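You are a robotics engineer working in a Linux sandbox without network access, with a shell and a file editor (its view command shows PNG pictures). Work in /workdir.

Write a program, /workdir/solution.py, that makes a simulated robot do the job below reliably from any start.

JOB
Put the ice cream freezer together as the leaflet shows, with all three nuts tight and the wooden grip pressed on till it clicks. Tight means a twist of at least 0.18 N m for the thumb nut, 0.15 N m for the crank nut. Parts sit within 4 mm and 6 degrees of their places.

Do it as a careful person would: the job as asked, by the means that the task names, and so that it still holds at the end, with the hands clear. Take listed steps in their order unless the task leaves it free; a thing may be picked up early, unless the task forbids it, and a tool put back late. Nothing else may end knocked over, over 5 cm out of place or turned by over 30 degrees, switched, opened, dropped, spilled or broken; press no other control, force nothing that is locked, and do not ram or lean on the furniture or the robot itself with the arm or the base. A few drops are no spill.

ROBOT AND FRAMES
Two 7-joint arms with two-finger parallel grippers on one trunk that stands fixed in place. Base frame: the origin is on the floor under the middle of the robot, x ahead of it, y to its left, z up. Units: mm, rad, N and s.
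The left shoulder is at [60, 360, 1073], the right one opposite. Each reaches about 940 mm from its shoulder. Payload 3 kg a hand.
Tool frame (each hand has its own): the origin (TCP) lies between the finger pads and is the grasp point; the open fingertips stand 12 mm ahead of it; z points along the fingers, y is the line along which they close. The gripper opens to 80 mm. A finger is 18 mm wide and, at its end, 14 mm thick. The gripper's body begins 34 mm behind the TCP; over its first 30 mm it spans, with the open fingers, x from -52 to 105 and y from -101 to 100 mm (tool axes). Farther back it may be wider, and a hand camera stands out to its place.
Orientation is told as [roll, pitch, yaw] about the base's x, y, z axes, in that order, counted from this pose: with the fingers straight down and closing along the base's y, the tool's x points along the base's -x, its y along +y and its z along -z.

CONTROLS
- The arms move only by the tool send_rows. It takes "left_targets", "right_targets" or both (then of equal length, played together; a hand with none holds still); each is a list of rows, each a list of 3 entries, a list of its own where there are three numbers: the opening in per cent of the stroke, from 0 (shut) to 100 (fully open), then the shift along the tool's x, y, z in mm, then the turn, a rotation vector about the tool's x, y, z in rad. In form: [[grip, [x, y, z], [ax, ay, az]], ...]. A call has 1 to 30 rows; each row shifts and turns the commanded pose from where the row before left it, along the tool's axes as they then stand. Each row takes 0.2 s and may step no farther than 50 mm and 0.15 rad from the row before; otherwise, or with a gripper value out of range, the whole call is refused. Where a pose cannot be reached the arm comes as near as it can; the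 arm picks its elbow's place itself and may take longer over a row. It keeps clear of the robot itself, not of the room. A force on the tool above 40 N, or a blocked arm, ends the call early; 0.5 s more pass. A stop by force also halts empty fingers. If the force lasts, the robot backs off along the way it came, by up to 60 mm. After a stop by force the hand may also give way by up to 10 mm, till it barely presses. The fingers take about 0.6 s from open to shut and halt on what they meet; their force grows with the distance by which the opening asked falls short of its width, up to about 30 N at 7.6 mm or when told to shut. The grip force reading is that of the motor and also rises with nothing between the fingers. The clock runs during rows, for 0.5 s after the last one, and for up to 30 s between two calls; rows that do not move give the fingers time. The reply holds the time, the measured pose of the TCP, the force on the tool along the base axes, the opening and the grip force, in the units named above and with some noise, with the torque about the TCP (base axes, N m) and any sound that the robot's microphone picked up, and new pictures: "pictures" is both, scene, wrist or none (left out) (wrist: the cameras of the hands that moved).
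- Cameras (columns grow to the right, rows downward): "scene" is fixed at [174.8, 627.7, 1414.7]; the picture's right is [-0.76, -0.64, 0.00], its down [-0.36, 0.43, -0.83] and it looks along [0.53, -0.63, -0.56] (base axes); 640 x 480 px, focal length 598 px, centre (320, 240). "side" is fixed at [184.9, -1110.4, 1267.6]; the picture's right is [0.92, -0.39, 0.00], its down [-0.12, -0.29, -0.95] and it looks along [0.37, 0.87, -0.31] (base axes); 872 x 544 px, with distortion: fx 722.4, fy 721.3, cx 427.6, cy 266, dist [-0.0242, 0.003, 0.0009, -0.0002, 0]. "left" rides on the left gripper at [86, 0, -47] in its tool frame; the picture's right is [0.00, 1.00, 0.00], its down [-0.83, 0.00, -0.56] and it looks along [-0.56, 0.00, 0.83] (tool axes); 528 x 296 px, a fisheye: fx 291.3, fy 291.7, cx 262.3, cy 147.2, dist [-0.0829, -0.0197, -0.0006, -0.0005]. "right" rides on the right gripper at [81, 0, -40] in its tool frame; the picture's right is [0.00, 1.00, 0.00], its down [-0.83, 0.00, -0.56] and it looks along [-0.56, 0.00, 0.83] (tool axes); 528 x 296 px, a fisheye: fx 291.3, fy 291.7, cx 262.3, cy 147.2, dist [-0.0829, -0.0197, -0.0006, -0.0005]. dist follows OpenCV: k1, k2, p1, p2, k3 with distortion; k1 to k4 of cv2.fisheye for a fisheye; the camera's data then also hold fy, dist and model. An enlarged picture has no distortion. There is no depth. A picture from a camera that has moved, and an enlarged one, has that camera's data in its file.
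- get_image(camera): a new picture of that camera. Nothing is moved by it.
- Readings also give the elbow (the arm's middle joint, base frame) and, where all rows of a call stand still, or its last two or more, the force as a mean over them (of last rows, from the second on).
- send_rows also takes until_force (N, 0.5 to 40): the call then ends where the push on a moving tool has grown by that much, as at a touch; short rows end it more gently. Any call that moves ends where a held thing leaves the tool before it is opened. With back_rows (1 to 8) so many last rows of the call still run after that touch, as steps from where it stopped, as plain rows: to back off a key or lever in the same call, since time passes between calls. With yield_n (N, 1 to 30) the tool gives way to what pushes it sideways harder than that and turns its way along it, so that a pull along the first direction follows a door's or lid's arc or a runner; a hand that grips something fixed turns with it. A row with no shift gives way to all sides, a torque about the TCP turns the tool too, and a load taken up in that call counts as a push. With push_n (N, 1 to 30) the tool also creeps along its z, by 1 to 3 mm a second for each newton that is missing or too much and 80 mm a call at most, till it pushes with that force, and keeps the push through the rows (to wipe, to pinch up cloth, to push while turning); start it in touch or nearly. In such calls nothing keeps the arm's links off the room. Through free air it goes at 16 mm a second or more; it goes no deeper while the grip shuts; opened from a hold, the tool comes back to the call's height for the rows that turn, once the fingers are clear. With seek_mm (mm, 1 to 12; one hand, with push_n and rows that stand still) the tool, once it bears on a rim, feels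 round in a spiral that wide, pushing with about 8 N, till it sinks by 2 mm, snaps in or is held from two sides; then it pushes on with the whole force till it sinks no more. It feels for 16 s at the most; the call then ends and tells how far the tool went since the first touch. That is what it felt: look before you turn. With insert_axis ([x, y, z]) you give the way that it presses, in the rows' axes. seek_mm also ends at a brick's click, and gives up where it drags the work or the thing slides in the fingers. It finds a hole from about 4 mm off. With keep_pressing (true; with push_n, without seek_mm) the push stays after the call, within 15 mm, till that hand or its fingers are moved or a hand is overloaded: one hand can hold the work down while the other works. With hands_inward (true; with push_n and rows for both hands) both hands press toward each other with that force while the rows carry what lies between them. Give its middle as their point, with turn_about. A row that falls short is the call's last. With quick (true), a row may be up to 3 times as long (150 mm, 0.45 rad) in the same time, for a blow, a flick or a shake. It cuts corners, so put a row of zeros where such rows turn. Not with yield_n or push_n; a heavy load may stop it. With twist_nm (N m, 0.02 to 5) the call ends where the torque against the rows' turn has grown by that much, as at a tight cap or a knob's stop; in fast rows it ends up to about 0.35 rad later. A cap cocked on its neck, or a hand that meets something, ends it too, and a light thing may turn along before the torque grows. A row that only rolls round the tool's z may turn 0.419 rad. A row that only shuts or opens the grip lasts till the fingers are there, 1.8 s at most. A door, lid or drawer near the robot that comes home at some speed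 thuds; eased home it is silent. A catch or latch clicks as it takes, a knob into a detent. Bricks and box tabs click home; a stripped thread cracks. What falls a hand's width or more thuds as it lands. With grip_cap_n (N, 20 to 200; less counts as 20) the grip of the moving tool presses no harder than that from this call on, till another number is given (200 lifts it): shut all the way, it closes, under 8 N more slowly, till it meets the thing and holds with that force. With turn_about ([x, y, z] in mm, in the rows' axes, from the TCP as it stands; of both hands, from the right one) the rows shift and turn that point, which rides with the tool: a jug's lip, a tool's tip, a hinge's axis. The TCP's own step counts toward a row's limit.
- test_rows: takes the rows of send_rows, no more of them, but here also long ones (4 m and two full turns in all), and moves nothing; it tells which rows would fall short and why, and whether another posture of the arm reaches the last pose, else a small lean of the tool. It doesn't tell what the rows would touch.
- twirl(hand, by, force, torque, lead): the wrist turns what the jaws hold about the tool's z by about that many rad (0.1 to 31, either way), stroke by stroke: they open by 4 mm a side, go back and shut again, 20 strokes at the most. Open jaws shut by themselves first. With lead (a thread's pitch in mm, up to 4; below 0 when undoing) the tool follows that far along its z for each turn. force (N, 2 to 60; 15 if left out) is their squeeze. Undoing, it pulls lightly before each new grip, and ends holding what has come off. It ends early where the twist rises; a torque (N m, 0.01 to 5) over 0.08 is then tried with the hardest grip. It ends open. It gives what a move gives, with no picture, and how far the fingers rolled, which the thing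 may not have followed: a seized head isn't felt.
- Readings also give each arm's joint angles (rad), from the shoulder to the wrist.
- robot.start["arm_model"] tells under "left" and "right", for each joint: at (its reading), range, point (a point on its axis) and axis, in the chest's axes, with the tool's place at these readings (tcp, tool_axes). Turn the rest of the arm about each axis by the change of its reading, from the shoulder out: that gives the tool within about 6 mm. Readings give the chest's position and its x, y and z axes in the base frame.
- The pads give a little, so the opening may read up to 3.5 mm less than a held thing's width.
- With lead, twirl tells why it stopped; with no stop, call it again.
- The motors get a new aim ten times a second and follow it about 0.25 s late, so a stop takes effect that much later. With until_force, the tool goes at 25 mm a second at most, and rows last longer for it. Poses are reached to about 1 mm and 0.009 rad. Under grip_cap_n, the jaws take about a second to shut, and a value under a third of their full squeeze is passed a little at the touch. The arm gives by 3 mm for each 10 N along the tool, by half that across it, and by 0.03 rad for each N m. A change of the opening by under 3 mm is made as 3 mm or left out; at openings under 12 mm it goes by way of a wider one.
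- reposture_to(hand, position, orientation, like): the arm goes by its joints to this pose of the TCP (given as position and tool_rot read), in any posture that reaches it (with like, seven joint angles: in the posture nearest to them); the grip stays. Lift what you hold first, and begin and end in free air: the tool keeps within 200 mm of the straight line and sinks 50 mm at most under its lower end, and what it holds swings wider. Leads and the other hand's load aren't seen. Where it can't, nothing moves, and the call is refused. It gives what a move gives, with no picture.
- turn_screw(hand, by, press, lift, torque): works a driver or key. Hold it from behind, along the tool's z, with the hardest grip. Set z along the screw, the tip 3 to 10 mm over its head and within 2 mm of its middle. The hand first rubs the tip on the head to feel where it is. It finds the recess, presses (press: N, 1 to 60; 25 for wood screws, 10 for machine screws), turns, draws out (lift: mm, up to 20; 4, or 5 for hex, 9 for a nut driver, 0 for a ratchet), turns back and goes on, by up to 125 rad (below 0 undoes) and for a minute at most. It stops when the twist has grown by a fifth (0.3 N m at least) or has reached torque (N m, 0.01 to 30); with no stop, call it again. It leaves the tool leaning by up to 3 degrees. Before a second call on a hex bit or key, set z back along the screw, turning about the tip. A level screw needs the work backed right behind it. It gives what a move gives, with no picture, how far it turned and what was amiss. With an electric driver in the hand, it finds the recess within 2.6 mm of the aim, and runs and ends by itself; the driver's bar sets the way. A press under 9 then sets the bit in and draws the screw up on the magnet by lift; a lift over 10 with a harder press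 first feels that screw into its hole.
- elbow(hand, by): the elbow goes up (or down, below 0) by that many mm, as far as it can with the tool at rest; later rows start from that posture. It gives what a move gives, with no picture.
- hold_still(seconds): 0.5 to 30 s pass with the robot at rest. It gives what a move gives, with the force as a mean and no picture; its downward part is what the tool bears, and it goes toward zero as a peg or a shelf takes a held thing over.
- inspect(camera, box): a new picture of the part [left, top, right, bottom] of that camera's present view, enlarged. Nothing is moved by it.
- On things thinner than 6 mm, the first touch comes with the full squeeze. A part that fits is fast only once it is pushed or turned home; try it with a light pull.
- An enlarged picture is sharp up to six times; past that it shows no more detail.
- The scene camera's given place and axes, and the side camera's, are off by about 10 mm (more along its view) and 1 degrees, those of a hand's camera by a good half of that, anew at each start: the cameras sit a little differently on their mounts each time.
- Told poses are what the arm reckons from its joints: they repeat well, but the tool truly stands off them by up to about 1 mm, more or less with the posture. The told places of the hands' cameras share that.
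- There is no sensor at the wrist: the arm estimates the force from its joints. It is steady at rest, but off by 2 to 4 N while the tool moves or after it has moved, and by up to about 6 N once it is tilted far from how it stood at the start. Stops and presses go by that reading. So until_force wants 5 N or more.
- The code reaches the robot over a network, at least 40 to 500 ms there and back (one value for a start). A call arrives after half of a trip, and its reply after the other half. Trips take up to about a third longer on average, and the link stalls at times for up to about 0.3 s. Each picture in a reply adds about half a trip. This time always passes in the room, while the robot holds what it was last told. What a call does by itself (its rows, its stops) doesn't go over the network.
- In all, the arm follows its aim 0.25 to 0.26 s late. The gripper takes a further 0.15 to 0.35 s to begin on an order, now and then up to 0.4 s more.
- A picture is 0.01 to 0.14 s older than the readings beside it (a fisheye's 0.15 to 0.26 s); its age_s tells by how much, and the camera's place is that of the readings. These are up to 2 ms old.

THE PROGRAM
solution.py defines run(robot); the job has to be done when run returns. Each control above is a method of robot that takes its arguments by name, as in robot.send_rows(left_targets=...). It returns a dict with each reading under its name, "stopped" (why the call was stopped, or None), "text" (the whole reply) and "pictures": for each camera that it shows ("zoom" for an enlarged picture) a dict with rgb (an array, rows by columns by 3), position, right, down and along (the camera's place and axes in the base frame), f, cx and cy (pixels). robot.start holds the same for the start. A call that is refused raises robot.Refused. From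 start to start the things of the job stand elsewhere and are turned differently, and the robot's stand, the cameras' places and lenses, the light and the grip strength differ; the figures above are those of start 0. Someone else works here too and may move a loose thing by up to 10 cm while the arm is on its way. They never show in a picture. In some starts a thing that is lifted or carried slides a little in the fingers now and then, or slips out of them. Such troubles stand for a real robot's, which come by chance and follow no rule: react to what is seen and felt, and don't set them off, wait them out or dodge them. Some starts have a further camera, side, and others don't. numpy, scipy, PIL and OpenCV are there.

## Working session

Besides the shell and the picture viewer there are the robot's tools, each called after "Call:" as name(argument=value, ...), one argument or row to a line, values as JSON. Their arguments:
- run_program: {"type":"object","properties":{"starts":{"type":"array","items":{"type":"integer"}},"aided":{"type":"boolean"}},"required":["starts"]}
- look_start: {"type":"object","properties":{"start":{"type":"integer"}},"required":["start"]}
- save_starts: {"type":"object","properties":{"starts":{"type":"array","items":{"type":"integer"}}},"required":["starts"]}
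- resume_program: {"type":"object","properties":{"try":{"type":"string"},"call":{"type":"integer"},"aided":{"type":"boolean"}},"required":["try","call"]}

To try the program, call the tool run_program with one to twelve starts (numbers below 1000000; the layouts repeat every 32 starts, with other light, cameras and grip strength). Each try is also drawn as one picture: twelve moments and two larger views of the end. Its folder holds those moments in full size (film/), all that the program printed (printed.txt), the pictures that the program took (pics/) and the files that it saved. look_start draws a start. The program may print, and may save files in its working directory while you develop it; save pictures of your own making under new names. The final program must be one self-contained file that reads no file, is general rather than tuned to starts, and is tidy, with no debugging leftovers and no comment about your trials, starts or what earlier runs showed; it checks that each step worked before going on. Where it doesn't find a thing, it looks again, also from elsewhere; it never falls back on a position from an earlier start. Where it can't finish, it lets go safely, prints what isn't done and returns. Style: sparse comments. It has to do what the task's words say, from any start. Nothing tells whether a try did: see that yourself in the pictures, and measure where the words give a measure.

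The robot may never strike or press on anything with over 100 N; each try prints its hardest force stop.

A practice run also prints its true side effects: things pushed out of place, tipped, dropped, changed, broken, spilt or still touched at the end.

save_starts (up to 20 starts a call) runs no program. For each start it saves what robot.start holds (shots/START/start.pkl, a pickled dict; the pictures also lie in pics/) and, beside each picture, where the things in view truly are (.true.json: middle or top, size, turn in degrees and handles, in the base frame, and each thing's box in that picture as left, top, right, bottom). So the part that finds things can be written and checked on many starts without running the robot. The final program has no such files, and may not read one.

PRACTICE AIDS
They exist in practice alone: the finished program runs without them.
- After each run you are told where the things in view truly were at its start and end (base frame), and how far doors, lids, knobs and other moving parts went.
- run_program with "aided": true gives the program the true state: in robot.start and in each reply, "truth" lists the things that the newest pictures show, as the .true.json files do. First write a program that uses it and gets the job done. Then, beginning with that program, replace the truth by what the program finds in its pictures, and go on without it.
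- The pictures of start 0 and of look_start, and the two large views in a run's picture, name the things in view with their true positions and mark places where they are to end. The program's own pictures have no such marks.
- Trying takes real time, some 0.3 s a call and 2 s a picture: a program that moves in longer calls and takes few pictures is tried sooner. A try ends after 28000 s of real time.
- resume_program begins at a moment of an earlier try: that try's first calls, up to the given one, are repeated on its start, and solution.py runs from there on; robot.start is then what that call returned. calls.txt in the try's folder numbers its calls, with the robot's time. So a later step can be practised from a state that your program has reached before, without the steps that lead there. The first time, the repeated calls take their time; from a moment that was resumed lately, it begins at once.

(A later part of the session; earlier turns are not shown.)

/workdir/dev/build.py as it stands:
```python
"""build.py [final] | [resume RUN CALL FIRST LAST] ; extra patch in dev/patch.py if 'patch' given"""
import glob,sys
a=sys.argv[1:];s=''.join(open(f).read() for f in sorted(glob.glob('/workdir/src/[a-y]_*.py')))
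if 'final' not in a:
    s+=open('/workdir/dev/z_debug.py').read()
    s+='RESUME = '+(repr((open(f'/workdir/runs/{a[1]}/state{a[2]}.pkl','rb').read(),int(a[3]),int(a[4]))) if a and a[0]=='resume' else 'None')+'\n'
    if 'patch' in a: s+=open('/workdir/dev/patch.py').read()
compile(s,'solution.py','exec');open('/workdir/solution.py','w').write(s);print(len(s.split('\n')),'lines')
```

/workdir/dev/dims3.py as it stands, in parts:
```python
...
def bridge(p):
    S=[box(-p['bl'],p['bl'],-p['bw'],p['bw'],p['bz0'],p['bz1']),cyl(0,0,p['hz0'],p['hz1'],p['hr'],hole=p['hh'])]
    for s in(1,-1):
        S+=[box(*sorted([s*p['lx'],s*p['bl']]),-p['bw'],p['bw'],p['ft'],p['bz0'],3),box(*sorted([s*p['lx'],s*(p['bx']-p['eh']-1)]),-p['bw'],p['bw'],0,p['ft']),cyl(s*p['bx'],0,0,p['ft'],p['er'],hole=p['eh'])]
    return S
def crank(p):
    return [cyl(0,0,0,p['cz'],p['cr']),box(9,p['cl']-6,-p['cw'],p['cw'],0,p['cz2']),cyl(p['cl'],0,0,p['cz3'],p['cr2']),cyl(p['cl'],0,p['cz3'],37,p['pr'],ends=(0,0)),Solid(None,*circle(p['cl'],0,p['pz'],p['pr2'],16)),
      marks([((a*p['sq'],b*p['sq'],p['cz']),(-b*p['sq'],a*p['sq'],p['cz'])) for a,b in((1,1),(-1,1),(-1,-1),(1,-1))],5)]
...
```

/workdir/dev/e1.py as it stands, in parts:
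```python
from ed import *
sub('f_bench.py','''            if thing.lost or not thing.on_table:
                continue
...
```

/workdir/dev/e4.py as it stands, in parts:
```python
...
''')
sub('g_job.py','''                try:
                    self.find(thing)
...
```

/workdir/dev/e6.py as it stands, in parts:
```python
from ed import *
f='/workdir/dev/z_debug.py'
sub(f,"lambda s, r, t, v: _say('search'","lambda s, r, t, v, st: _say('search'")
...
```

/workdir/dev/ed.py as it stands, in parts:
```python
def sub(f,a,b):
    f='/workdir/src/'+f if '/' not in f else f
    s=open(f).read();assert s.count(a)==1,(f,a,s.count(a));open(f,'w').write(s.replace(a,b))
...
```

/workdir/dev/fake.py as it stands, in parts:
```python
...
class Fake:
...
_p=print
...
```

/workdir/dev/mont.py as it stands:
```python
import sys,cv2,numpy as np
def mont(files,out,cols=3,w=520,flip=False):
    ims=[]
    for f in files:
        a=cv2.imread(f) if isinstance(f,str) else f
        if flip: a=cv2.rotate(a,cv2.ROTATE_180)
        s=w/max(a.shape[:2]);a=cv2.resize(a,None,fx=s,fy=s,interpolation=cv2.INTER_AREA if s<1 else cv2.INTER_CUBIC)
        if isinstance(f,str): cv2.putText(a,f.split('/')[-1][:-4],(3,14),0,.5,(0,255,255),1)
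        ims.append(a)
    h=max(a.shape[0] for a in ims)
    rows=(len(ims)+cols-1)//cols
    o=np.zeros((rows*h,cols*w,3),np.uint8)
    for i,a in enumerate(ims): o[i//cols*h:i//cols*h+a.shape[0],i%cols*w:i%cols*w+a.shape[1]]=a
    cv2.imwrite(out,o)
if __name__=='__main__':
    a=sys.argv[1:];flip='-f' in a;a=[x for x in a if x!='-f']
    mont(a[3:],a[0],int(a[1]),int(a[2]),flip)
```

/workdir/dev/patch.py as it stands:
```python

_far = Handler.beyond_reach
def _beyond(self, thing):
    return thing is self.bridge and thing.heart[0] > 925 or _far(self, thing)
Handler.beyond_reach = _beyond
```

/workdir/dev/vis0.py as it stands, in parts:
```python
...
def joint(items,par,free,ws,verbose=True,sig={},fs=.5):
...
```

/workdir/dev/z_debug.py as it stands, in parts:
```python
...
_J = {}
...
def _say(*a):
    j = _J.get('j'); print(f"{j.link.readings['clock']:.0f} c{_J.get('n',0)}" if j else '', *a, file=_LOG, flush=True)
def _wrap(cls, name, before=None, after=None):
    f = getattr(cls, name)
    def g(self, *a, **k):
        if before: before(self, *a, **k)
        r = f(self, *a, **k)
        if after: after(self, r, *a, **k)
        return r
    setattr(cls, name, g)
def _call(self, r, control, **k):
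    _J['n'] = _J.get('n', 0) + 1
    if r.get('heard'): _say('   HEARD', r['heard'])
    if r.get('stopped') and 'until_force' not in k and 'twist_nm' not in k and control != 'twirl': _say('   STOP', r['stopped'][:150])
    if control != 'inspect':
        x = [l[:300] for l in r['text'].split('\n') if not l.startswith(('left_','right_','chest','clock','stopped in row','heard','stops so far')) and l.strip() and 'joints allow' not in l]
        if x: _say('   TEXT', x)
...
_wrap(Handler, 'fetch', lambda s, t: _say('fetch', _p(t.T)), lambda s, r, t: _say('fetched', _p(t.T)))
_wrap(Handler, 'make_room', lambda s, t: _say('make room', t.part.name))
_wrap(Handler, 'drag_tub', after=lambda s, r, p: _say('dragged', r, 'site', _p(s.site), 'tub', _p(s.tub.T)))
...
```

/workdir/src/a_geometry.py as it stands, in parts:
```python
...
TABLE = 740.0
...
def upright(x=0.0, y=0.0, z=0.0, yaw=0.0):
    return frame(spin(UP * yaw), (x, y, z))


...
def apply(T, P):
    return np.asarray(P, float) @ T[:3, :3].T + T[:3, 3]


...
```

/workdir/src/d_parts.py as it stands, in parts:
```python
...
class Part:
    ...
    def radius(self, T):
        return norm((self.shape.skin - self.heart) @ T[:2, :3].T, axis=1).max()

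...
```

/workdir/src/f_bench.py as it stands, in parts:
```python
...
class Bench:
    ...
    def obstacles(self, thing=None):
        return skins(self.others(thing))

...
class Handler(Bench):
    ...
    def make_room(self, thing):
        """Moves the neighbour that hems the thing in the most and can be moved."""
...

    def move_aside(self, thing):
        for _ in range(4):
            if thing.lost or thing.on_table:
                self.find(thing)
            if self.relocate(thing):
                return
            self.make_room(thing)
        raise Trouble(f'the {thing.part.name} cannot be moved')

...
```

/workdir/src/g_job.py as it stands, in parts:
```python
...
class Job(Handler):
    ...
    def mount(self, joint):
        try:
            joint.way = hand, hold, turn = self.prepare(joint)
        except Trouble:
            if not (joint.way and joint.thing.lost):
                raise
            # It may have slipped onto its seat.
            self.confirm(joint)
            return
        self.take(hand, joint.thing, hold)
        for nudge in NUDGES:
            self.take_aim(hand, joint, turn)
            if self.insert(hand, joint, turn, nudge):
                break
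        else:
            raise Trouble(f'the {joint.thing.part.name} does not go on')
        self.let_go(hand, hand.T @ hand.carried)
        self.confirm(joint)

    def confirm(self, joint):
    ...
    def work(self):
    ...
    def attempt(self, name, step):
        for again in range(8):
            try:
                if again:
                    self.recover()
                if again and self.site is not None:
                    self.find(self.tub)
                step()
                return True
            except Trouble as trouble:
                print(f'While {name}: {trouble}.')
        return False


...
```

```bash
cd /workdir/runs/046_start118; grep -v -e "fit[0-9]" -e "feel free" -e elbow -e TEXT log.txt | cut -c1-170 | sed -n 1,220p
```

```text
0 c0 ===== finding the parts 06:36:15 1
11 c12 search tub [769.4 26.9 740.1 y-78.4 l0.0] 0.93
61 c30 search bridge [837.5 -233.3 740.0 y66.1 l0.0] 0.9
61 c30 search lid [634.5 356.5 740.0 y0.1 l0.0] 0.87
61 c30 search can [818.9 244.8 740.0 y0.8 l0.0] 0.93
61 c30 search crank arm [685.0 -196.7 740.0 y-54.3 l0.0] 0.94
61 c30 search thumb nut [623.9 -233.1 740.0 y-0.0 l0.0] 1.0
61 c30 search thumb nut [579.9 -94.8 740.0 y0.0 l0.0] 0.96
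61 c30 search dasher [690.4 229.0 740.0 y15.2 l0.0] 0.88
61 c30 search wooden grip [741.4 -372.4 740.0 y0.0 l0.0] 0.97
61 c30 search crank nut [607.5 -324.3 740.0 y0.0 l0.0] 0.93
61 c30 left [-2.    3.53  8.2  -0.32  0.13 -0.26]
61 c30 right [-3.49  3.02  7.31 -0.13  0.41 -0.61]
61 c30 ===== drawing the tub within reach 06:40:25 54
101 c34 take right thumb nut [578.8 -95.1 740.0 y-0.0 l0.0] tool [578.8 -95.1 755.0 y75.0 l0.0]
124 c48   held 24.8 [ 0.1 -2.1  0.2] [0.1 0.5 -0.6 y-0.3 l0.3]
127 c50   feel TOUCH [609.9 -135.1 757.0 y75.3 l0.2] off [-0.    0.27  7.37] F [-0.1 -0.6  0.3] o 24.8
129 c52 set down [610.0 -135.0 740.0 y-0.0 l0.0]
139 c56   tub at [768.2 28.9 741.0 y-78.3 l0.0]
139 c56 take left tub [768.2 28.9 741.0 y-78.3 l0.0] tool [691.2 28.3 868.0 y-89.6 l0.0]
161 c69   held 10.4 [-0.4 -0.6 -0.2] [-1.0 -2.2 -2.3 y-0.0 l1.1]
172 c75 search tub [681.6 39.0 740.2 y-61.6 l0.0] 0.81
172 c75   tub at [681.6 39.0 740.2 y-61.6 l0.0]
172 c75 dragged True site [680.0 40.0 740.0 y-61.4 l0.0] tub [681.6 39.0 740.2 y-61.6 l0.0]
172 c75 ===== mounting the can 06:43:10 72
183 c78 take left can [819.0 245.1 740.0 y2.2 l0.0] tool [783.6 263.7 845.9 y-117.8 l0.0]
208 c91   held 3.6 [-0.4  0.1 -0.6] [-0.6 -0.5 -0.5 y0.0 l0.3]
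209 c92    HEARD thud
209 c92    STOP stopped in row 6 (left hand): the held thing left the tool; the commanded pose is now the measured one
209 c92 !!! While mounting the can: the can slipped out of the fingers.
221 c99 search can [736.7 287.9 740.0 y0.0 l0.0] 0.87
221 c99   tub at [681.5 38.9 740.3 y-61.6 l0.0]
255 c108 studied can LOST
255 c108 search can [961.9 363.1 781.0 y-85.9 l90.0] 0.94
293 c114 studied can LOST
309 c118 search can LOST 0.57
335 c122 search can LOST 0.82
355 c126 search can LOST 0.55
381 c130 search can [612.4 375.5 781.0 y-161.1 l90.0] 0.79
416 c136 studied can LOST
416 c136 search can [979.1 214.3 781.0 y-88.4 l90.0] 0.79
458 c143 studied can LOST
474 c147 search can [993.6 52.7 781.0 y-88.4 l90.0] 0.73
503 c153 studied can LOST
503 c153 search can LOST 0.73
544 c162 !!! While mounting the can: the can is not where it was expected.
554 c169 search can [736.9 287.5 740.0 y-1.2 l0.0] 0.8
554 c169   tub at [681.5 39.1 740.7 y-61.6 l0.0]
588 c178 studied can [736.8 286.2 740.8 y-19.1 l0.0]
588 c178 take left can [736.8 286.2 740.8 y-19.1 l0.0] tool [774.6 273.1 846.8 y-109.1 l0.0]
616 c190   held 3.6 [-0.3  0.5 -0.2] [0.6 0.2 -0.5 y-0.1 l0.3]
624 c198   in hand [1.5 0.3 -0.8 y-0.2 l0.4] goals [681.2 39.3 760.9 y28.5 l0.0]
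633 c204   feel TOUCH [715.4 58.0 867.2 y-61.2 l0.5] off [-0.45  0.22  3.82] F [-1.2 -0.1  0.4] o 3.6
641 c212   confirmed [ 0.23  0.59 -0.11] [681.5 39.9 760.8 y-61.5 l0.1]
641 c212 ===== mounting the dasher 06:58:47 320
648 c215 take left dasher [690.4 229.2 740.0 y15.3 l0.0] tool [690.5 229.2 892.0 y-14.7 l0.0]
668 c230   held 11.5 [-0.4 -1.8  0.3] [-0.0 -0.2 -0.2 y0.0 l0.2]
669 c231    STOP stopped in row 4 (left hand): the held thing left the tool; the commanded pose is now the measured one
669 c231 !!! While mounting the dasher: the dasher slipped out of the fingers.
677 c238 search dasher [691.4 231.7 740.0 y12.9 l0.0] 0.82
677 c238   tub at [681.5 39.2 740.7 y-61.7 l0.0]
724 c247 studied dasher [691.2 230.5 741.0 y13.1 l0.0]
724 c247 take left dasher [691.2 230.5 741.0 y13.1 l0.0] tool [691.3 230.5 893.0 y-16.9 l0.0]
764 c261   held 11.5 [ 0.2 -1.1  0.3] [-0.4 -0.4 0.1 y0.1 l0.2]
772 c269   in hand [-1.4 -0.2 0.6 y-0.1 l0.5] goals [681.5 40.1 763.9 y-31.5 l0.0]
785 c276   feel TOUCH [682.0 39.9 915.0 y-61.3 l0.6] off [ 0.44 -0.04  3.71] F [-3.2 -2.   1.2] o 11.5
793 c284   confirmed [0.4  0.92 0.18] [681.9 41.0 764.0 y-121.1 l0.1]
793 c284 ===== mounting the lid 07:02:40 412
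801 c287 take left lid [634.7 356.7 740.1 y0.3 l0.0] tool [634.7 356.7 772.1 y-44.7 l0.0]
825 c297   held 29.2 [ 1.5  0.5 -0.7] [0.3 -0.2 0.5 y0.1 l0.2]
834 c307   in hand [0.4 -0.2 0.4 y0.1 l0.4] goals [681.7 41.4 871.2 y-16.4 l0.0] [681.2 40.5 871.0 y-16.4 l0.0]
854 c323   confirmed [ 0.13 -0.27 -0.11] [681.3 40.3 870.9 y-61.4 l0.3]
854 c323 ===== mounting the bridge 07:04:01 427
864 c327 take right bridge [837.4 -233.3 740.0 y66.0 l0.0] tool [825.2 -260.7 772.0 y66.0 l0.0]
881 c337   held 23.8 [ 1.2 -1.6 -1.1] [0.1 -0.0 0.1 y0.1 l0.2]
891 c348   in hand [0.1 -0.1 -0.0 y0.0 l0.6] goals [681.4 40.3 876.7 y118.2 l0.0] [681.0 38.3 876.5 y118.2 l0.0]
902 c356   feel TOUCH [695.8 12.9 908.6 y118.0 l0.4] off [0.58 0.87 3.88] F [ 0.  -0.7  1.2] o 23.8
910 c364   confirmed [-0.29  0.21  0.31] [680.7 38.5 876.8 y-61.9 l0.0]
910 c364 ===== mounting the thumb nut 07:05:12 435
920 c367 take right thumb nut [623.9 -232.9 739.9 y0.0 l0.0] tool [623.9 -232.9 754.9 y45.0 l0.0]
937 c377   held 25.2 [ 1.  -2.2 -0.4] [0.1 0.1 0.2 y-0.3 l0.0]
939 c378    STOP stopped in row 6 (right hand): the held thing left the tool; the commanded pose is now the measured one
939 c378 !!! While mounting the thumb nut: the thumb nut slipped out of the fingers.
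952 c386 search thumb nut [715.7 -267.7 740.0 y0.0 l0.0] 0.78
952 c386   tub at [681.7 39.1 741.3 y-61.5 l0.1]
980 c396 studied thumb nut LOST
980 c396 search thumb nut LOST 0.78
994 c400 search thumb nut LOST 0.66
1004 c404 search thumb nut LOST 0.82
1012 c408 search thumb nut LOST 0
1020 c413 search thumb nut LOST 0.72
1034 c417 search thumb nut LOST 0.8
1051 c425 !!! While mounting the thumb nut: the thumb nut is not where it was expected.
1065 c433 search thumb nut [722.5 -270.2 752.9 y134.2 l90.0] 0.78
1065 c433   tub at [681.7 39.3 741.1 y-61.5 l0.1]
1092 c443 studied thumb nut LOST
1092 c443 search thumb nut LOST 0.8
1108 c447 search thumb nut LOST 0.78
1118 c452 search thumb nut LOST 0.83
1127 c456 search thumb nut LOST 0
1134 c460 search thumb nut LOST 0.72
1148 c464 search thumb nut LOST 0.82
1166 c472 !!! While mounting the thumb nut: the thumb nut is not where it was expected.
1179 c480 search thumb nut [715.1 -268.2 740.0 y0.0 l0.0] 0.76
1179 c480   tub at [681.6 39.1 741.0 y-61.5 l0.1]
1207 c490 studied thumb nut [721.3 -278.5 753.0 y135.8 l90.0]
1214 c493 take right thumb nut [720.7 -280.5 753.0 y133.9 l90.0] tool [715.2 -274.7 761.0 y43.9 l0.0]
1234 c505 !!! While mounting the thumb nut: the thumb nut is not where it was expected.
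1248 c513 search thumb nut [715.5 -268.2 740.0 y0.0 l0.0] 0.76
1248 c513   tub at [681.7 39.2 741.1 y-61.5 l0.1]
1275 c523 studied thumb nut [712.9 -259.2 753.2 y-90.0 l90.0]
1284 c526 make room thumb nut
1284 c526 take right crank arm [685.7 -197.4 739.8 y-52.3 l0.0] tool [701.6 -217.9 754.3 y127.7 l0.0]
1308 c540   held 15.5 [ 0.9 -3.3  1.5] [-0.4 -0.2 -0.5 y0.3 l0.2]
1313 c542   feel TOUCH [629.1 -445.9 756.8 y157.7 l0.5] off [-0.13 -0.31  7.7 ] F [ 1.4 -0.8  0.1] o 15.1
1315 c544 set down [604.8 -435.6 740.0 y-22.3 l0.0]
1326 c548 take right thumb nut [709.4 -269.4 753.2 y-88.0 l90.0] tool [709.5 -272.1 759.1 y92.0 l7.5]
1351 c560 !!! While mounting the thumb nut: the thumb nut is not where it was expected.
1366 c568 search thumb nut [711.9 -274.3 740.0 y-0.0 l0.0] 0.78
1366 c568   tub at [681.7 39.2 741.1 y-61.5 l0.1]
1393 c578 studied thumb nut [715.7 -269.1 754.4 y-123.9 l90.0]
1400 c581 take right thumb nut [715.6 -269.9 754.4 y-124.0 l90.0] tool [707.3 -282.1 759.9 y55.9 l22.5]
1421 c594   held 24.5 [ 0.2 -1.6 -1.5] [-0.1 -0.1 0.5 y-0.2 l0.2]
1433 c597   feel TOUCH [695.2 -270.6 758.5 y176.1 l52.2] off [-0.66 -0.9   7.24] F [-0.2 -1.7  1.1] o 24.5
1435 c599 set down [697.4 -269.8 742.1 y-4.1 l15.0]
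1449 c603 search thumb nut [695.7 -273.5 740.0 y0.0 l0.0] 1.0
1465 c609 studied thumb nut [695.3 -272.6 741.3 y-17.7 l0.0]
1465 c609 take right thumb nut [695.3 -272.6 741.3 y-17.7 l0.0] tool [695.3 -272.6 756.3 y57.3 l0.0]
1487 c622   held 24.8 [ 0.3 -1.7  0.2] [0.0 0.2 0.3 y0.2 l0.2]
1489 c623    STOP stopped in row 6 (right hand): the held thing left the tool; the commanded pose is now the measured one
1489 c623 !!! While mounting the thumb nut: the thumb nut slipped out of the fingers.
1502 c632 search thumb nut [644.4 -228.2 740.0 y0.0 l0.0] 0.77
1502 c632   tub at [681.8 39.2 741.1 y-61.5 l0.1]
1530 c642 studied thumb nut [641.5 -239.7 757.1 y-8.1 l180.0]
1538 c645 take right thumb nut [643.3 -241.2 757.1 y-9.0 l180.0] tool [644.1 -243.3 759.2 y112.1 l22.5]
1573 c659   held 24.5 [ 1.7 -1.8 -0.2] [-0.1 -0.0 -0.7 y-0.1 l0.3]
1579 c661   feel TOUCH [647.0 -233.0 759.5 y141.9 l52.8] off [0.19 0.62 6.7 ] F [ 0.9 -0.9  1.5] o 24.5
1582 c663 set down [647.4 -234.1 756.3 y-52.9 l105.0]
1594 c667 search thumb nut [657.2 -238.2 740.0 y0.0 l0.0] 0.86
1610 c673 studied thumb nut [644.8 -231.6 754.3 y-38.5 l90.0]
1618 c676 take right thumb nut [644.6 -232.2 754.3 y-37.4 l90.0] tool [656.3 -241.2 759.8 y142.6 l22.5]
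1643 c692   held 24.5 [ 1.4 -2.4 -0.2] [0.1 0.0 0.1 y-0.1 l0.1]
1648 c694   feel TOUCH [652.1 -237.3 758.9 y142.4 l52.9] off [0.49 0.11 7.19] F [-1.8  1.1  2.4] o 24.5
1650 c696 set down [652.9 -238.4 742.1 y-37.4 l15.0]
1662 c700 search thumb nut [653.1 -239.8 740.0 y-0.0 l0.0] 0.97
1680 c706 studied thumb nut [652.9 -239.2 741.3 y-7.4 l0.0]
1680 c706 take right thumb nut [652.9 -239.2 741.3 y-7.4 l0.0] tool [652.9 -239.2 756.3 y52.6 l0.0]
1701 c717   held 24.8 [ 1.8 -1.9 -1.6] [-0.1 -0.0 0.3 y-0.2 l0.4]
1709 c726   in hand [0.0 0.3 -3.6 y-0.2 l0.4] goals [729.1 -51.6 889.6 y13.1 l0.0]
1716 c732   feel TOUCH [729.1 -52.0 908.1 y73.2 l0.6] off [-0.01  0.04  3.88] F [-0.8  1.8  1.8] o 24.5
1724 c740   confirmed [-0.12  0.02  0.11] [729.0 -51.6 889.7 y-61.9 l0.0]
1724 c740 ===== tightening the thumb nut 07:20:00 618
1869 c781   bears 0.19 True [728.5 -51.8 904.3 y168.6 l0.2]
1922 c798 ===== mounting the thumb nut 07:26:01 619
1926 c801 take left thumb nut [609.9 -134.6 739.8 y0.0 l0.0] tool [609.9 -134.6 754.8 y-75.0 l0.0]
1950 c816   held 24.8 [1.4 1.6 0.3] [0.1 -0.4 0.1 y0.0 l0.1]
1952 c817    STOP stopped in row 5 (left hand): the held thing left the tool; the commanded pose is now the measured one
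1952 c817 !!! While mounting the thumb nut: the thumb nut slipped out of the fingers.
1962 c824 search thumb nut [658.5 -119.0 740.0 y-0.0 l0.0] 0.94
1962 c824   tub at [681.0 38.7 741.5 y-61.6 l0.1]
1989 c834 studied thumb nut [658.1 -121.2 757.5 y170.1 l180.0]
2001 c838 take right thumb nut [657.8 -123.4 757.5 y168.5 l180.0] tool [656.6 -125.4 759.6 y57.8 l22.5]
2031 c851   held 24.5 [ 0.8 -1.5 -0.9] [-0.0 0.0 -0.3 y0.1 l0.2]
2040 c854   feel TOUCH [646.1 -174.2 760.0 y147.8 l52.7] off [0.19 0.08 6.98] F [0.8 1.4 1.4] o 24.5
2042 c856 set down [646.8 -174.9 756.3 y-167.2 l105.0]
2054 c860 search thumb nut [646.2 -170.7 752.9 y-29.8 l90.0] 0.94
2071 c866 studied thumb nut [644.6 -172.6 753.8 y-33.4 l90.0]
2084 c870 take right thumb nut [644.5 -173.9 753.8 y-33.7 l90.0] tool [656.8 -182.1 759.3 y146.3 l22.5]
2106 c884   held 24.5 [ 1.6 -1.9  1.7] [0.3 -0.0 -0.4 y0.0 l0.2]
2111 c886   feel TOUCH [651.1 -192.7 759.0 y146.1 l52.6] off [-0.34 -0.07  6.73] F [-0.3  0.7  1.4] o 24.5
2114 c888 set down [652.8 -193.6 742.1 y-33.7 l15.0]
2126 c892 search thumb nut [652.8 -194.7 740.0 y-0.0 l0.0] 0.98
2144 c898 studied thumb nut [652.3 -194.7 741.3 y-64.2 l0.0]
2144 c898 take right thumb nut [652.3 -194.7 741.3 y-64.2 l0.0] tool [652.3 -194.7 756.3 y55.8 l0.0]
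2164 c908   held 24.8 [ 0.2 -2.1 -0.2] [0.2 -0.2 0.2 y-0.0 l0.2]
2173 c916   in hand [-0.0 -0.1 0.3 y-0.0 l0.2] goals [632.2 127.9 889.5 y-47.2 l0.0]
2181 c922   feel TOUCH [631.5 128.0 905.8 y73.3 l0.5] off [-0.8   0.04  5.54] F [0.3 0.6 0.3] o 24.5
2189 c930   confirmed [-0.84  0.13 -0.16] [631.3 128.1 889.4 y-62.2 l0.0]
2189 c930 ===== tightening the thumb nut 07:31:03 671
2297 c967   bears 0.19 False [631.6 128.6 903.2 y-44.6 l0.2]
2338 c975   bears 0.19 True [631.3 128.1 904.2 y-2.3 l0.1]
2393 c994 ===== mounting the crank arm 07:39:05 673
2397 c997 take right crank arm [603.5 -437.0 740.0 y-21.9 l0.0] tool [627.6 -446.7 754.5 y158.1 l0.0]
2419 c1009   held 15.1 [ 0.2 -2.3  0.4] [-0.5 -0.0 0.7 y0.1 l0.5]
2421 c1010    STOP stopped in row 6 (right hand): the held thing left the tool; the commanded pose is now the measured one
2421 c1010 !!! While mounting the crank arm: the crank arm slipped out of the fingers.
2440 c1020 search crank arm LOST 0
2440 c1020   tub at [680.0 38.3 741.4 y-61.9 l0.1]
2456 c1024 search crank arm [507.5 -402.7 740.0 y6.7 l0.0] 0.94
2475 c1030 studied crank arm [508.1 -401.5 741.5 y6.7 l0.0]
2497 c1034 take right crank arm [507.4 -401.9 741.5 y6.7 l0.0] tool [586.9 -392.6 774.4 y36.7 l0.0]
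2520 c1050   held 7.6 [-0.2 -1.8 -0.5] [0.1 -0.5 0.1 y0.3 l0.2]
2526 c1052   feel TOUCH [630.1 -477.1 774.1 y-53.4 l0.4] off [ 0.25 -0.47  7.32] F [ 0.3 -1.  -0.7] o 7.6
2529 c1054 set down [620.6 -397.3 740.0 y-83.3 l0.0]
2535 c1057 take right crank arm [619.6 -399.2 740.0 y-83.2 l0.0] tool [622.7 -425.0 754.5 y96.8 l0.0]
2556 c1070   held 15.1 [ 0.7 -2.  -1.3] [0.0 0.1 0.3 y-0.2 l0.2]
2566 c1079   in hand [-0.0 0.1 0.2 y-0.2 l0.2] goals [679.2 38.4 919.6 y-122.3 l0.0]
2583 c1095   confirmed [0.45 0.53 1.13] [679.7 38.9 920.7 y-122.0 l7.6]
2583 c1095 ===== mounting the crank nut 07:42:37 720
2596 c1098 take right crank nut [607.1 -324.1 740.0 y0.0 l0.0] tool [607.1 -324.1 755.0 y45.0 l0.0]
2618 c1112   held 29.2 [ 0.8 -2.1 -0.1] [0.1 0.1 0.2 y-0.1 l0.4]
2627 c1121   in hand [0.1 0.3 0.2 y-0.1 l0.2] goals [679.0 38.4 938.0 y-2.6 l0.0]
2634 c1127   feel TOUCH [679.3 37.9 952.9 y42.6 l0.2] off [ 0.35 -0.24  4.16] F [ 0.1 -0.5  0.9] o 28.4
2642 c1135   confirmed [-0.14 -0.8  -0.48] [678.9 37.6 937.5 y-62.6 l0.1]
2642 c1135 ===== tightening the crank nut 07:43:47 727
2778 c1179   bears 0.16 False [679.8 37.9 951.9 y-122.6 l0.2]
2828 c1191   bears 0.16 True [680.3 37.9 950.7 y-87.4 l0.1]
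2884 c1215 ===== mounting the wooden grip 07:51:41 742
2896 c1218 take right wooden grip [741.5 -372.4 739.7 y-0.0 l0.0] tool [741.5 -372.4 767.7 y45.0 l0.0]
2918 c1233   held 25.9 [-1.5 -2.6  0.4] [0.2 0.1 -0.4 y0.2 l0.3]
2927 c1241   in hand [0.6 -0.3 -0.2 y0.2 l1.3] goals [632.6 -26.6 932.3 y37.1 l0.0]
2935 c1247   feel TOUCH [632.6 -27.4 960.9 y82.1 l1.3] off [ 0.11 -0.36  4.34] F [0.4 0.1 0.4] o 25.9
2942 c1255   confirmed [0.04 0.05 0.3 ] [632.9 -26.7 932.8 y-127.9 l0.1]
2942 c1255 ===== pressing the wooden grip on 07:52:52 748
2955 c1266   feel TOUCH [632.7 -26.6 988.3 y52.3 l0.2] off [-0.2  -0.06 11.44] F [ 0.9 -1.5  1. ] o 0.0
2964 c1273    HEARD snap
2968 c1276   pressed snap
2968 c1276 ===== setting the crank as shown 07:53:30 749
2978 c1280   tub at [681.3 37.6 741.2 y-62.0 l0.1]
3019 c1304 END
```

```bash
cd /workdir; cat src/c_vision.py | sed -n 130,260p
```

```text
            self.found = u[keep] + offset[:, None] * self.normal
            self.weight = (strength > view.grain) * np.minimum(strength / (5 * view.grain), 1)

    def linearise(self):
        """Residuals in pixels, and their slopes by each of the unknowns."""
        view, T, camera = self.view, self.T, self.view.camera
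        X = apply(T, self.points)
        v = apply(inv(camera), X)
        residual = np.sum((view.project(X) - self.found) * self.normal, axis=1)
        a = np.c_[self.normal, -np.sum(self.normal * v[:, :2], axis=1) / v[:, 2]]
        a = a * view.f / v[:, 2:] @ camera[:3, :3].T
        slopes = [np.c_[a @ base[:3, :3], np.cross(X - apply(base, p.pivot + p.offset[:3]), a) @ base[:3, :3]]
                  for base, p in ((self.parent, self.placement), (view.tool, view.mount))]
        near = 1 + 0.25 * view.f / np.median(v[:, 2])
        self.agreement = np.mean((abs(residual) < near) & (self.weight > 0))
        return residual, {self.placement: slopes[0], view.mount: -slopes[1], self.play: a @ self.play.way[:, None]}


def fit(sights, free, widths):
    """Changes the free unknowns till the shapes' edges lie on those of the pictures."""
    slack = np.concatenate([p.slack for p in free]) + 1e-6
    for width in widths:
        for sight in sights:
            sight.associate(width)
        for _ in range(4):
            H = np.diag(slack ** -2)
            b = H @ np.concatenate([p.offset for p in free])
            for sight in sights:
                if not sight.count:
                    continue
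                r, slopes = sight.linearise()
                J = np.hstack([slopes.get(p, np.zeros((len(r), len(p.slack)))) for p in free])
                w = sight.trust * sight.weight / (1 + (r / max(0.6, width / 4)) ** 2)
                H, b = H + J.T @ (w[:, None] * J), b + J.T @ (w * r)
            for p, step in zip(free, np.split(np.linalg.solve(H, b), np.cumsum([len(p.slack) for p in free]))):
                p.offset = p.offset - step


def match(view, maps, shape, T, shifts, others=()):
    """How well the shape's edges agree with the picture at each of the shifts from T."""
    P, normal = view.outline(shape, T)
    P, normal = apply(T, P[::1 + len(P) // 200]), normal[::1 + len(P) // 200]
    clear = ~view.covered(P, others)
    direction = np.round(np.arctan2(normal[clear, 1], normal[clear, 0]) * 8 / pi).astype(int) % 8
    u = view.project(P[clear] + shifts[:, None])
    inside = view.inside(u)
    u = np.round(u * inside[..., None]).astype(int)
    total = np.sum(maps[direction, u[..., 1], u[..., 0]] * inside, axis=1)
    return total / np.maximum(inside.sum(1), 0.5 * len(P) + 1)


def locate(views, shape, T, pivot, reach, turns, slack, riding=False, behind=(), thrift=0.1):
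    """Searches round pose T, by shifts up to `reach` and the turns about the pivot, and fits the best.

    Gives the pose, and the share of the edges in sight that the worst picture bears out.
    """
    parents = [view.tool if riding else np.eye(4) for view in views]
    scale = max(view.scale(apply(parent, pivot)) for view, parent in zip(views, parents))
    step = max(0.8, 2.5 / scale, max(reach) / 10)
    shifts = grid(*[spread(r, step) for r in reach])
    tolerance = int(np.ceil(0.6 * step * scale))
    guesses = [frame(spin(turn), pivot) @ shifted(T, -pivot) for turn in turns]
    scores = -0.03 * norm(shifts, axis=1) / max(reach) - thrift * norm(turns, axis=1)[:, None]
    for view, parent in zip(views, parents):
        maps = view.edge_maps(tolerance)
        scores += [match(view, maps, shape, parent @ G, shifts @ parent[:3, :3].T, behind) for G in guesses]
    i, j = np.unravel_index(scores.argmax(), scores.shape)
    placement = Placement(T, slack, pivot)
    placement.offset = np.r_[shifts[j], turns[i]]
    across = np.cross(views[0].camera[:3, 3] - pivot, views[-1].camera[:3, 3] - pivot) * (not riding)
    sights = [Sight(view, shape, placement, riding, behind, play=across) for view in views]
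    fit(sights, [placement] + [sight.play for sight in sights], np.geomspace(2 * tolerance + 2, 2.5, 4))
    return placement.T, min(sight.agreement * min(1, sight.count / 8) for sight in sights)


def scan(view, part, stance, others):
    """The likeliest poses of a part that rests on the table in this stance, best first."""
    radius, height = part.radius(stance), apply(stance, part.heart)[2] * UP
    step = 3 + radius / 25
    spots = grid(np.arange(*TABLE_X, step), np.arange(*TABLE_Y, step), [TABLE])
    u = view.project(spots + height)
    spots, u = spots[view.inside(u)], u[view.inside(u)].astype(int)
    if not len(spots):
        return []
    scale = view.scale(spots.mean(0))
    size = int(part.blot * scale) * 2 + 1
    tinted = cv2.blur(view.tinted(part.tint).astype(np.float32), (size, size))
    spots = spots[tinted[u[:, 1], u[:, 0]] > part.fill]
    spots = spots[~view.covered(spots + height, others)]
    maps = view.edge_maps(int(np.ceil(0.6 * step * scale)))
    cells = np.unique(spots // 100, axis=0, return_inverse=True)[1].ravel()
    found = []
    for cell in np.unique(cells):
        here = spots[cells == cell]
        middle = here.mean(0)
        for yaw in spread(part.period_in(stance) / 2, 1.5 * step / radius):
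            T = upright(*middle, yaw) @ stance
            score = match(view, maps, part.shape, T, here - middle)
            found.append((score.max(), shifted(T, here[score.argmax()] - middle)))
    return [T for _, T in sorted(found, key=lambda item: -item[0])]


def recognise(view, part, T, others, reach=8, sway=0.06):
    """Fits a part near pose T; gives its pose and how well edges and colour bear it out."""
    radius = part.radius(T)
    turns = spread(min(sway, part.period_in(T)), 5 / radius)[:, None] * UP
    T, agreement = locate([view], part.shape, T, apply(T, part.heart), (reach, reach, 0), turns, ON_TABLE,
                          behind=others)
    body = apply(T, part.heart + 0.85 * (part.shape.skin - part.heart))
    around = ring(0, 0, radius + 9, 40) + [*apply(T, part.heart)[:2], TABLE]
    plausible = (view.share(part.tint, body, others) > 0.4
                 and view.share(BARE, around, [*others, (part.shape, T)]) > 0.4)
    return T, agreement * plausible * min(1, 2 * view.shown(part.shape, T, others))


def best_stance(views, part, spot, others):
    """Tries each stance in close views of a part near the spot; gives the best pose and how well it fits."""
    found = []
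    for stance in part.stances:
        T, period = upright(*spot[:2], TABLE) @ stance, part.period_in(stance)
        height, turns = T[2, 3], spread(period / 2, 3 / part.radius(stance))[:, None] * UP
        for reach in (20, 4):
            T[2, 3] = height
            T, agreement = locate(views, part.shape, T, apply(T, part.heart), (reach, reach, 0), turns,
                                  (20, 20, 2, 0.001, 0.001, min(period, 1)), behind=others, thrift=0)
            turns = np.zeros((1, 3))
        found.append((T, agreement - 0.1 * max(0, abs(T[2, 3] - height) - 1.5)))
    return max(found, key=lambda item: item[1])
```

```bash
cd /workdir/dev; cat ed.py; python3 - <<'EOF'
from ed import *
import inspect
sub('f_bench', '''    def move_aside(self, thing):
''', '''    def unprop(self, thing):
        """A lost thing may be leaning on a neighbour beside which its like was seen; that neighbour is moved."""
        tree = cKDTree(self.obstacles(thing)[:, :2])
        for x, y, _ in self.phantoms:
            T = upright(x, y, TABLE) @ thing.part.stances[0]
            if tree.query((x, y))[0] < thing.part.radius(T) + 15:
                thing.T = thing.last = T
                self.make_room(thing)
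                return

    def move_aside(self, thing):
''')
sub('g_job', '''            if not (joint.way and joint.thing.lost):
                raise
            # It may have slipped onto its seat.
            self.confirm(joint)
            return
''', '''            if joint.way and joint.thing.lost:
                # It may have slipped onto its seat.
                with suppress(Trouble):
                    self.confirm(joint)
                    return
            if joint.thing.lost:
                self.unprop(joint.thing)
            raise
''')
sub('g_job', 'for again in range(8):', 'for again in range(12):')
EOF
grep -n "unprop\|range(12)" ../src/*.py
```

```text
def sub(f,a,b):
    f='/workdir/src/'+f if '/' not in f else f
    s=open(f).read();assert s.count(a)==1,(f,a,s.count(a));open(f,'w').write(s.replace(a,b))
def cut(f,a,b,new=''):
    f='/workdir/src/'+f if '/' not in f else f
    s=open(f).read();assert s.count(a)==1,(f,a,s.count(a));i=s.index(a);j=s.index(b,i+1) if b else len(s);open(f,'w').write(s[:i]+new+s[j:])Traceback (most recent call last):
  File "<stdin>", line 3, in <module>
  File "/workdir/dev/ed.py", line 3, in sub
    s=open(f).read();assert s.count(a)==1,(f,a,s.count(a));open(f,'w').write(s.replace(a,b))
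      ~~~~^^^
FileNotFoundError: [Errno 2] No such file or directory: '/workdir/src/f_bench'
```

```bash
cd /workdir/dev; python3 - <<'EOF'
from ed import *
sub('f_bench.py', '''    def move_aside(self, thing):
''', '''    def unprop(self, thing):
        """A lost thing may be leaning on a neighbour beside which its like was seen; that neighbour is moved."""
        tree = cKDTree(self.obstacles(thing)[:, :2])
        for x, y, _ in self.phantoms:
            T = upright(x, y, TABLE) @ thing.part.stances[0]
            if tree.query((x, y))[0] < thing.part.radius(T) + 15:
                thing.T = thing.last = T
                self.make_room(thing)
                return

    def move_aside(self, thing):
''')
sub('g_job.py', '''            if not (joint.way and joint.thing.lost):
                raise
            # It may have slipped onto its seat.
            self.confirm(joint)
            return
''', '''            if joint.way and joint.thing.lost:
                # It may have slipped onto its seat.
                with suppress(Trouble):
                    self.confirm(joint)
                    return
            if joint.thing.lost:
                self.unprop(joint.thing)
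            raise
''')
sub('g_job.py', 'for again in range(8):', 'for again in range(12):')
sub('/workdir/dev/z_debug.py', '''    if control != 'inspect':
''', '''    so = [l for l in r['text'].split('\\n') if l.startswith('stops so far')]
    key = ''.join(c for c in str(r.get('stopped')) if not c.isdigit())
    if r.get('stopped') and key not in _J.setdefault('keys', set()): _J['keys'].add(key); _say('   NEWSTOP', control, [a for a in k if 'targets' not in a], r['stopped'][:250], so)
    if control != 'inspect':
''')
sub('/workdir/dev/z_debug.py', '''_wrap(Handler, 'make_room',''', '''_wrap(Handler, 'unprop', lambda s, t: _say('unprop', t.part.name, s.phantoms))
_wrap(Handler, 'make_room',''')
EOF
grep -n "unprop\|range(12)" ../src/*.py; cat fake.py | head -120
```

```text
../src/f_bench.py:462:    def unprop(self, thing):
../src/g_job.py:99:                self.unprop(joint.thing)
../src/g_job.py:304:        for again in range(12):
"""Kinematic harness: fake.py first last step [drop] [move]"""
exec(open('/workdir/dev/lib.py').read())
import json,random
NAMES={'tub':'freezer tub','can':'cream can','lid':'can lid'}
def truth(k):
    t={}
    for f in glob.glob(f'/workdir/shots/{k}/pics/*.true.json'):
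        for x in json.load(open(f))['things']: t[(x['name'],round(x['centre'][0]),round(x['centre'][1]))]=x
    return list(t.values())
class Fake:
    class Refused(Exception): pass
    def __init__(s,k):
        s.start=load(f'/workdir/shots/{k}/start.pkl'); s.T={n:frame(rot(s.start[n+'_tool_rot']),s.start[n+'_position']) for n in('left','right')}
        s.open={'left':80,'right':80}; s.rows=0; s.hits=Counter(); s.carry=0
    def reply(s,stop=None):
        d={'stopped':stop}
        for n,T in s.T.items():
            d[n+'_position']=T[:3,3].copy(); d[n+'_tool_rot']=Rotation.from_matrix(T[:3,:3]@DOWNWARD).as_euler('xyz'); d[n+'_opening']=s.open[n]; d[n+'_contact_force']=[0,0,getattr(s,'f',0)]
        return d
    def send_rows(s,left_targets=None,right_targets=None,until_force=None,twist_nm=None):
        n,rows=('left',left_targets) if left_targets else ('right',right_targets); j=s.job; h=getattr(j,n)
        assert len(rows)<=30
        for g,v,w in rows:
            assert norm(v)<=50 and (norm(w)<=.15 or norm(w[:2])<1e-6 and abs(w[2])<.419) and 0<=g<=100,(g,v,w)
            G=s.T[n]@frame(spin(w),v); s.rows+=1
            if until_force and h.load and apply(G@h.carried,h.load.part.shape.skin)[:,2].min()<TABLE-.5: return s.reply('touch')
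            s.T[n]=G
            s.open[n]=g*.8 if g>0 else (h.hold.width if h.hold and not s.__dict__.get('slipped') else 0)
            if h.strain(G)==np.inf:
                st=norm(h.wrist(G)-h.shoulder); tw=abs(h.coordinates(G)[6]-h.easy_yaw(G))
                if st>719 or tw>2.8: s.hits[f'{s.step}: reach {"stretch" if st>719 else "twist"}']+=1
            if 'tighten' in s.step or 'press' in s.step or 'setting' in s.step: continue
            for t in j.others():
                if h.load is j.tub and t.seat is not None: continue
                if h.clearance(G,s.open[n],t.skin)<.7 and t is not s.target: s.hits[f'{s.step}: hand-{t.part.name}']+=1
                if h.load and not until_force and norm((t.heart-G[:3,3])[:2])<300 and cKDTree(t.skin).query(apply(G@h.carried,h.load.part.shape.skin))[0].min()<1.5 and not s.inserting: s.hits[f'{s.step}: {h.load.part.name}-{t.part.name}']+=1
            if h.load and h.load is not j.tub:
                s.carry+=1
                if s.drop and not s.inserting and G[2,3]>TABLE+150 and s.step.startswith('mounting') and h.load is j.things[s.drop[0]]:
                    s.pending[h.load]=s.dropped(h.load); s.drop=None; s.open[n]=0; s.slipped=True; return s.reply('left the tool')
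        s.f=getattr(s,'f',0)+(10 if 'press' in s.step else 0)
        return s.reply('twist' if twist_nm else None)
    def dropped(s,t):
        j=s.job;r=s.rng
        while True:
            st=r.choice(t.part.stances) if r.random()<.7 else t.part.stances[0]
            a=np.arctan2(*(t.T-j.tub.T)[1::-1,3])+r.gauss(0,.6); d=r.uniform(88,130) if r.random()<.6 else r.uniform(130,300)
            T=upright(*(j.tub.T[:2,3]+d*np.array([np.cos(a),np.sin(a)])),TABLE,r.uniform(-pi,pi))@st; S=apply(T,t.part.shape.skin)
            if S[:,0].min()>540 and cKDTree(j.obstacles(t)).query(S)[0].min()>4 and norm(S[:,:2]-j.tub.T[:2,3],axis=1).min()>76:
                s.log.append(f'DROP {t.part.name} lean{np.degrees(lean_of(T)):.0f} d{d:.0f} at {T[:2,3].round()}'); return T
    def hold_still(s,seconds): return s.reply()
    def twirl(s,**k): return s.reply('the twist at the wrist rose to the torque asked for')
class Dummy:
    covers=[]; tool=np.eye(4)
Hand.look=lambda *a:Dummy(); Hand.view=lambda *a:Dummy()
def locate(views,shape,T,*a,**k): return T,1.
def best_stance(views,part,spot,others): return [t for t in R.job.things if t.part is part and norm(t.heart-spot)<1][0].T,1.
class J(Job):
    def get_bearings(s):
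        for h in s.hands: h.go(tool_pose((h.T[0,3],-h.side*230,1080)))
        ts=truth(R.k)
        for t in s.things:
            x=[x for x in ts if x['name']==NAMES.get(t.part.name,t.part.name)][0]; ts.remove(x)
            T=upright(*x['centre'][:2],TABLE,np.radians(x['yaw']))
            s.place(t,T@upright(-39) if t is s.crank else T)
        if 'move' in sys.argv:
            for t in R.rng.sample(s.things[1:],3):
                for _ in range(200):
                    a=R.rng.uniform(-pi,pi); T=shifted(t.T,R.rng.uniform(40,100)*np.array([np.cos(a),np.sin(a),0])); S=apply(T,t.part.shape.skin)
                    if S[:,0].min()>550 and t.heart[0]+T[0,3]-t.T[0,3]<940 and cKDTree(s.obstacles(t)[:,:2]).query(S[:,:2])[0].min()>12 and norm(S[:,:2]-s.tub.T[:2,3],axis=1).min()>90: t.T=T;break
    def review(s,view):
        R.slipped=False;R.looks+=1
        for t in s.things:
            if t in R.pending: t.T=R.pending.pop(t); t.lost=True
            if t.lost:
                if t is not s.tub:
                    l=lean_of(t.T)
                    if .01<l<.5: t.T=upright(*t.T[:2,3],TABLE,yaw_of(t.T))
                    elif 1.6<l<2:
                        ax=np.cross(t.T[:3,2],UP); G=frame(spin(ax/norm(ax)*(l-pi/2))@t.T[:3,:3]); 
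                        t.T=upright(*t.T[:2,3],TABLE,np.arctan2(G[1,2],G[0,2]))@t.part.stances[1]
                    t.doubtful=len(t.part.stances)>1
                t.lost=False
    def attempt(s,name,step): R.step=name; return super().attempt(name,step)
    def take(s,h,t,o):
        R.target=t; T=t.T@o.T; h.hold=o
        if not R.mounting: R.log.append(f'{h.name[0]}:{t.part.name}'+(f'({np.degrees(pi-lean_of(T)):.0f})' if lean_of(T)<3.1 else '')+('[ear]' if t is s.tub and o.width>20 else ''))
        R.mounting=False; super().take(h,t,o)
    def prepare(s,j): r=super().prepare(j); R.mounting=True; return r
    def set_down(s,h,p):
        z=[];go=h.go;h.go=lambda *P,**k:(z.append(max(T[2,3] for T in P)-h.T[2,3]),go(*P,**k));t=h.load;d=norm(apply(p,t.part.heart)[:2]-t.heart[:2]); super().set_down(h,p);del h.go
        R.log[-1]+=f' up{z[0]:.0f} d{d:.0f}'+(f' lean{np.degrees(lean_of(p)):.0f} tilt{np.degrees(pi-lean_of(p@h.hold.T)):.0f}' if lean_of(p)>.01 or h.hold.pinch else '')
    def insert(s,*a):
        R.inserting=True; r=super().insert(*a); R.inserting=False; return r
_p=print
def print(*a,**k): R.log.append('!'+' '.join(map(str,a))[:110])
if __name__=='__main__':
  for k in range(*map(int,sys.argv[1:4])):
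    R=Fake(k%32); R.k=k%32; R.rng=random.Random(k); R.log=[]; R.pending={}; R.mounting=R.inserting=False; R.target=None; R.looks=0; R.step=''
    R.drop=[R.rng.choice([1,3,4,4,5,5,6,6,7,8,9,9])] if 'drop' in sys.argv else None
    t0=time.process_time(); j=R.job=J(R); j.work()
    _p(k,'%.0fs'%(time.process_time()-t0),'rows',R.rows,'carry',R.carry,'; '.join(l for l in R.log if 'slipped out' not in l),dict(R.hits) or '',flush=True)
```

```bash
cd /workdir/dev; cat lib.py | head -20; cat > t_unprop.py <<'EOF'
import sys
src=open('/workdir/dev/fake.py').read().split("if __name__=='__main__':")[0]
exec(src)
class J2(J):
    propped=None
    def review(s,view):
        super().review(view)
        nut=s.thumb_nuts[0]
        if s.bridge.seat is not None and s.propped is None:
            s.propped=s.crank.T.copy(); s.spot=apply(s.crank.T,(60,22,10)); nut.T=upright(*s.spot[:2],TABLE)
        if s.propped is not None and norm(s.propped-s.crank.T)<1e-6 and nut.seat is None:
            nut.lost=True; s.phantoms=[s.spot]
for k in (22,5):
    R=Fake(k%32); R.k=k%32; R.rng=random.Random(k); R.log=[]; R.pending={}; R.mounting=R.inserting=False; R.target=None; R.looks=0; R.step=''; R.drop=None
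    j=R.job=J2(R); j.work(); _p(k,'; '.join(R.log),dict(R.hits))
EOF
timeout 400 python3 t_unprop.py
```

```text
import sys,pickle,glob,cv2,numpy as np,time
sys.path.insert(0,'/workdir/dev')
from mont import mont
for _f in sorted(glob.glob('/workdir/src/[a-y]_*.py')): exec(compile(open(_f).read(),_f,'exec'))
np.set_printoptions(precision=2,suppress=True,linewidth=180)
def load(f): return pickle.load(open(f if f.endswith('.pkl') else f+'.pkl','rb'))
def rot(rpy): return Rotation.from_euler('xyz',rpy).as_matrix()@DOWNWARD
def mount_of(start,n):
    return Placement(inv(frame(rot(start[n+'_tool_rot']),start[n+'_position']))@camera_frame(start['pictures'][n]),[12,6,10,.015,.015,.015])
def draw(view,items,scale=1.5):
    im=cv2.resize(view.rgb[...,::-1].copy(),None,fx=scale,fy=scale,interpolation=cv2.INTER_CUBIC)
    for k,(sh,T) in enumerate(items):
        P,_=view.outline(sh,T);P=apply(T,P);P=P[~view.covered(P)]
        for q in view.project(P):
            if abs(q).max()<3000: cv2.circle(im,tuple(np.round(((q+.5)*scale-.5)*16).astype(int)),16,[(0,255,0),(255,255,0),(255,0,255)][k%3],-1,cv2.LINE_AA,4)
    return im
22 l:thumb nut up12 d58; l:tub; r:crank arm up72 d201; !While mounting the thumb nut: the thumb nut is nowhere to be seen. {}
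5 r:crank arm up12 d58 lean0 tilt0; r:thumb nut up12 d27; l:tub; r:crank arm up42 d215; !While mounting the thumb nut: the thumb nut is nowhere to be seen. {}
```

```bash
cd /workdir/dev; python3 build.py
```

```text
1902 lines
```

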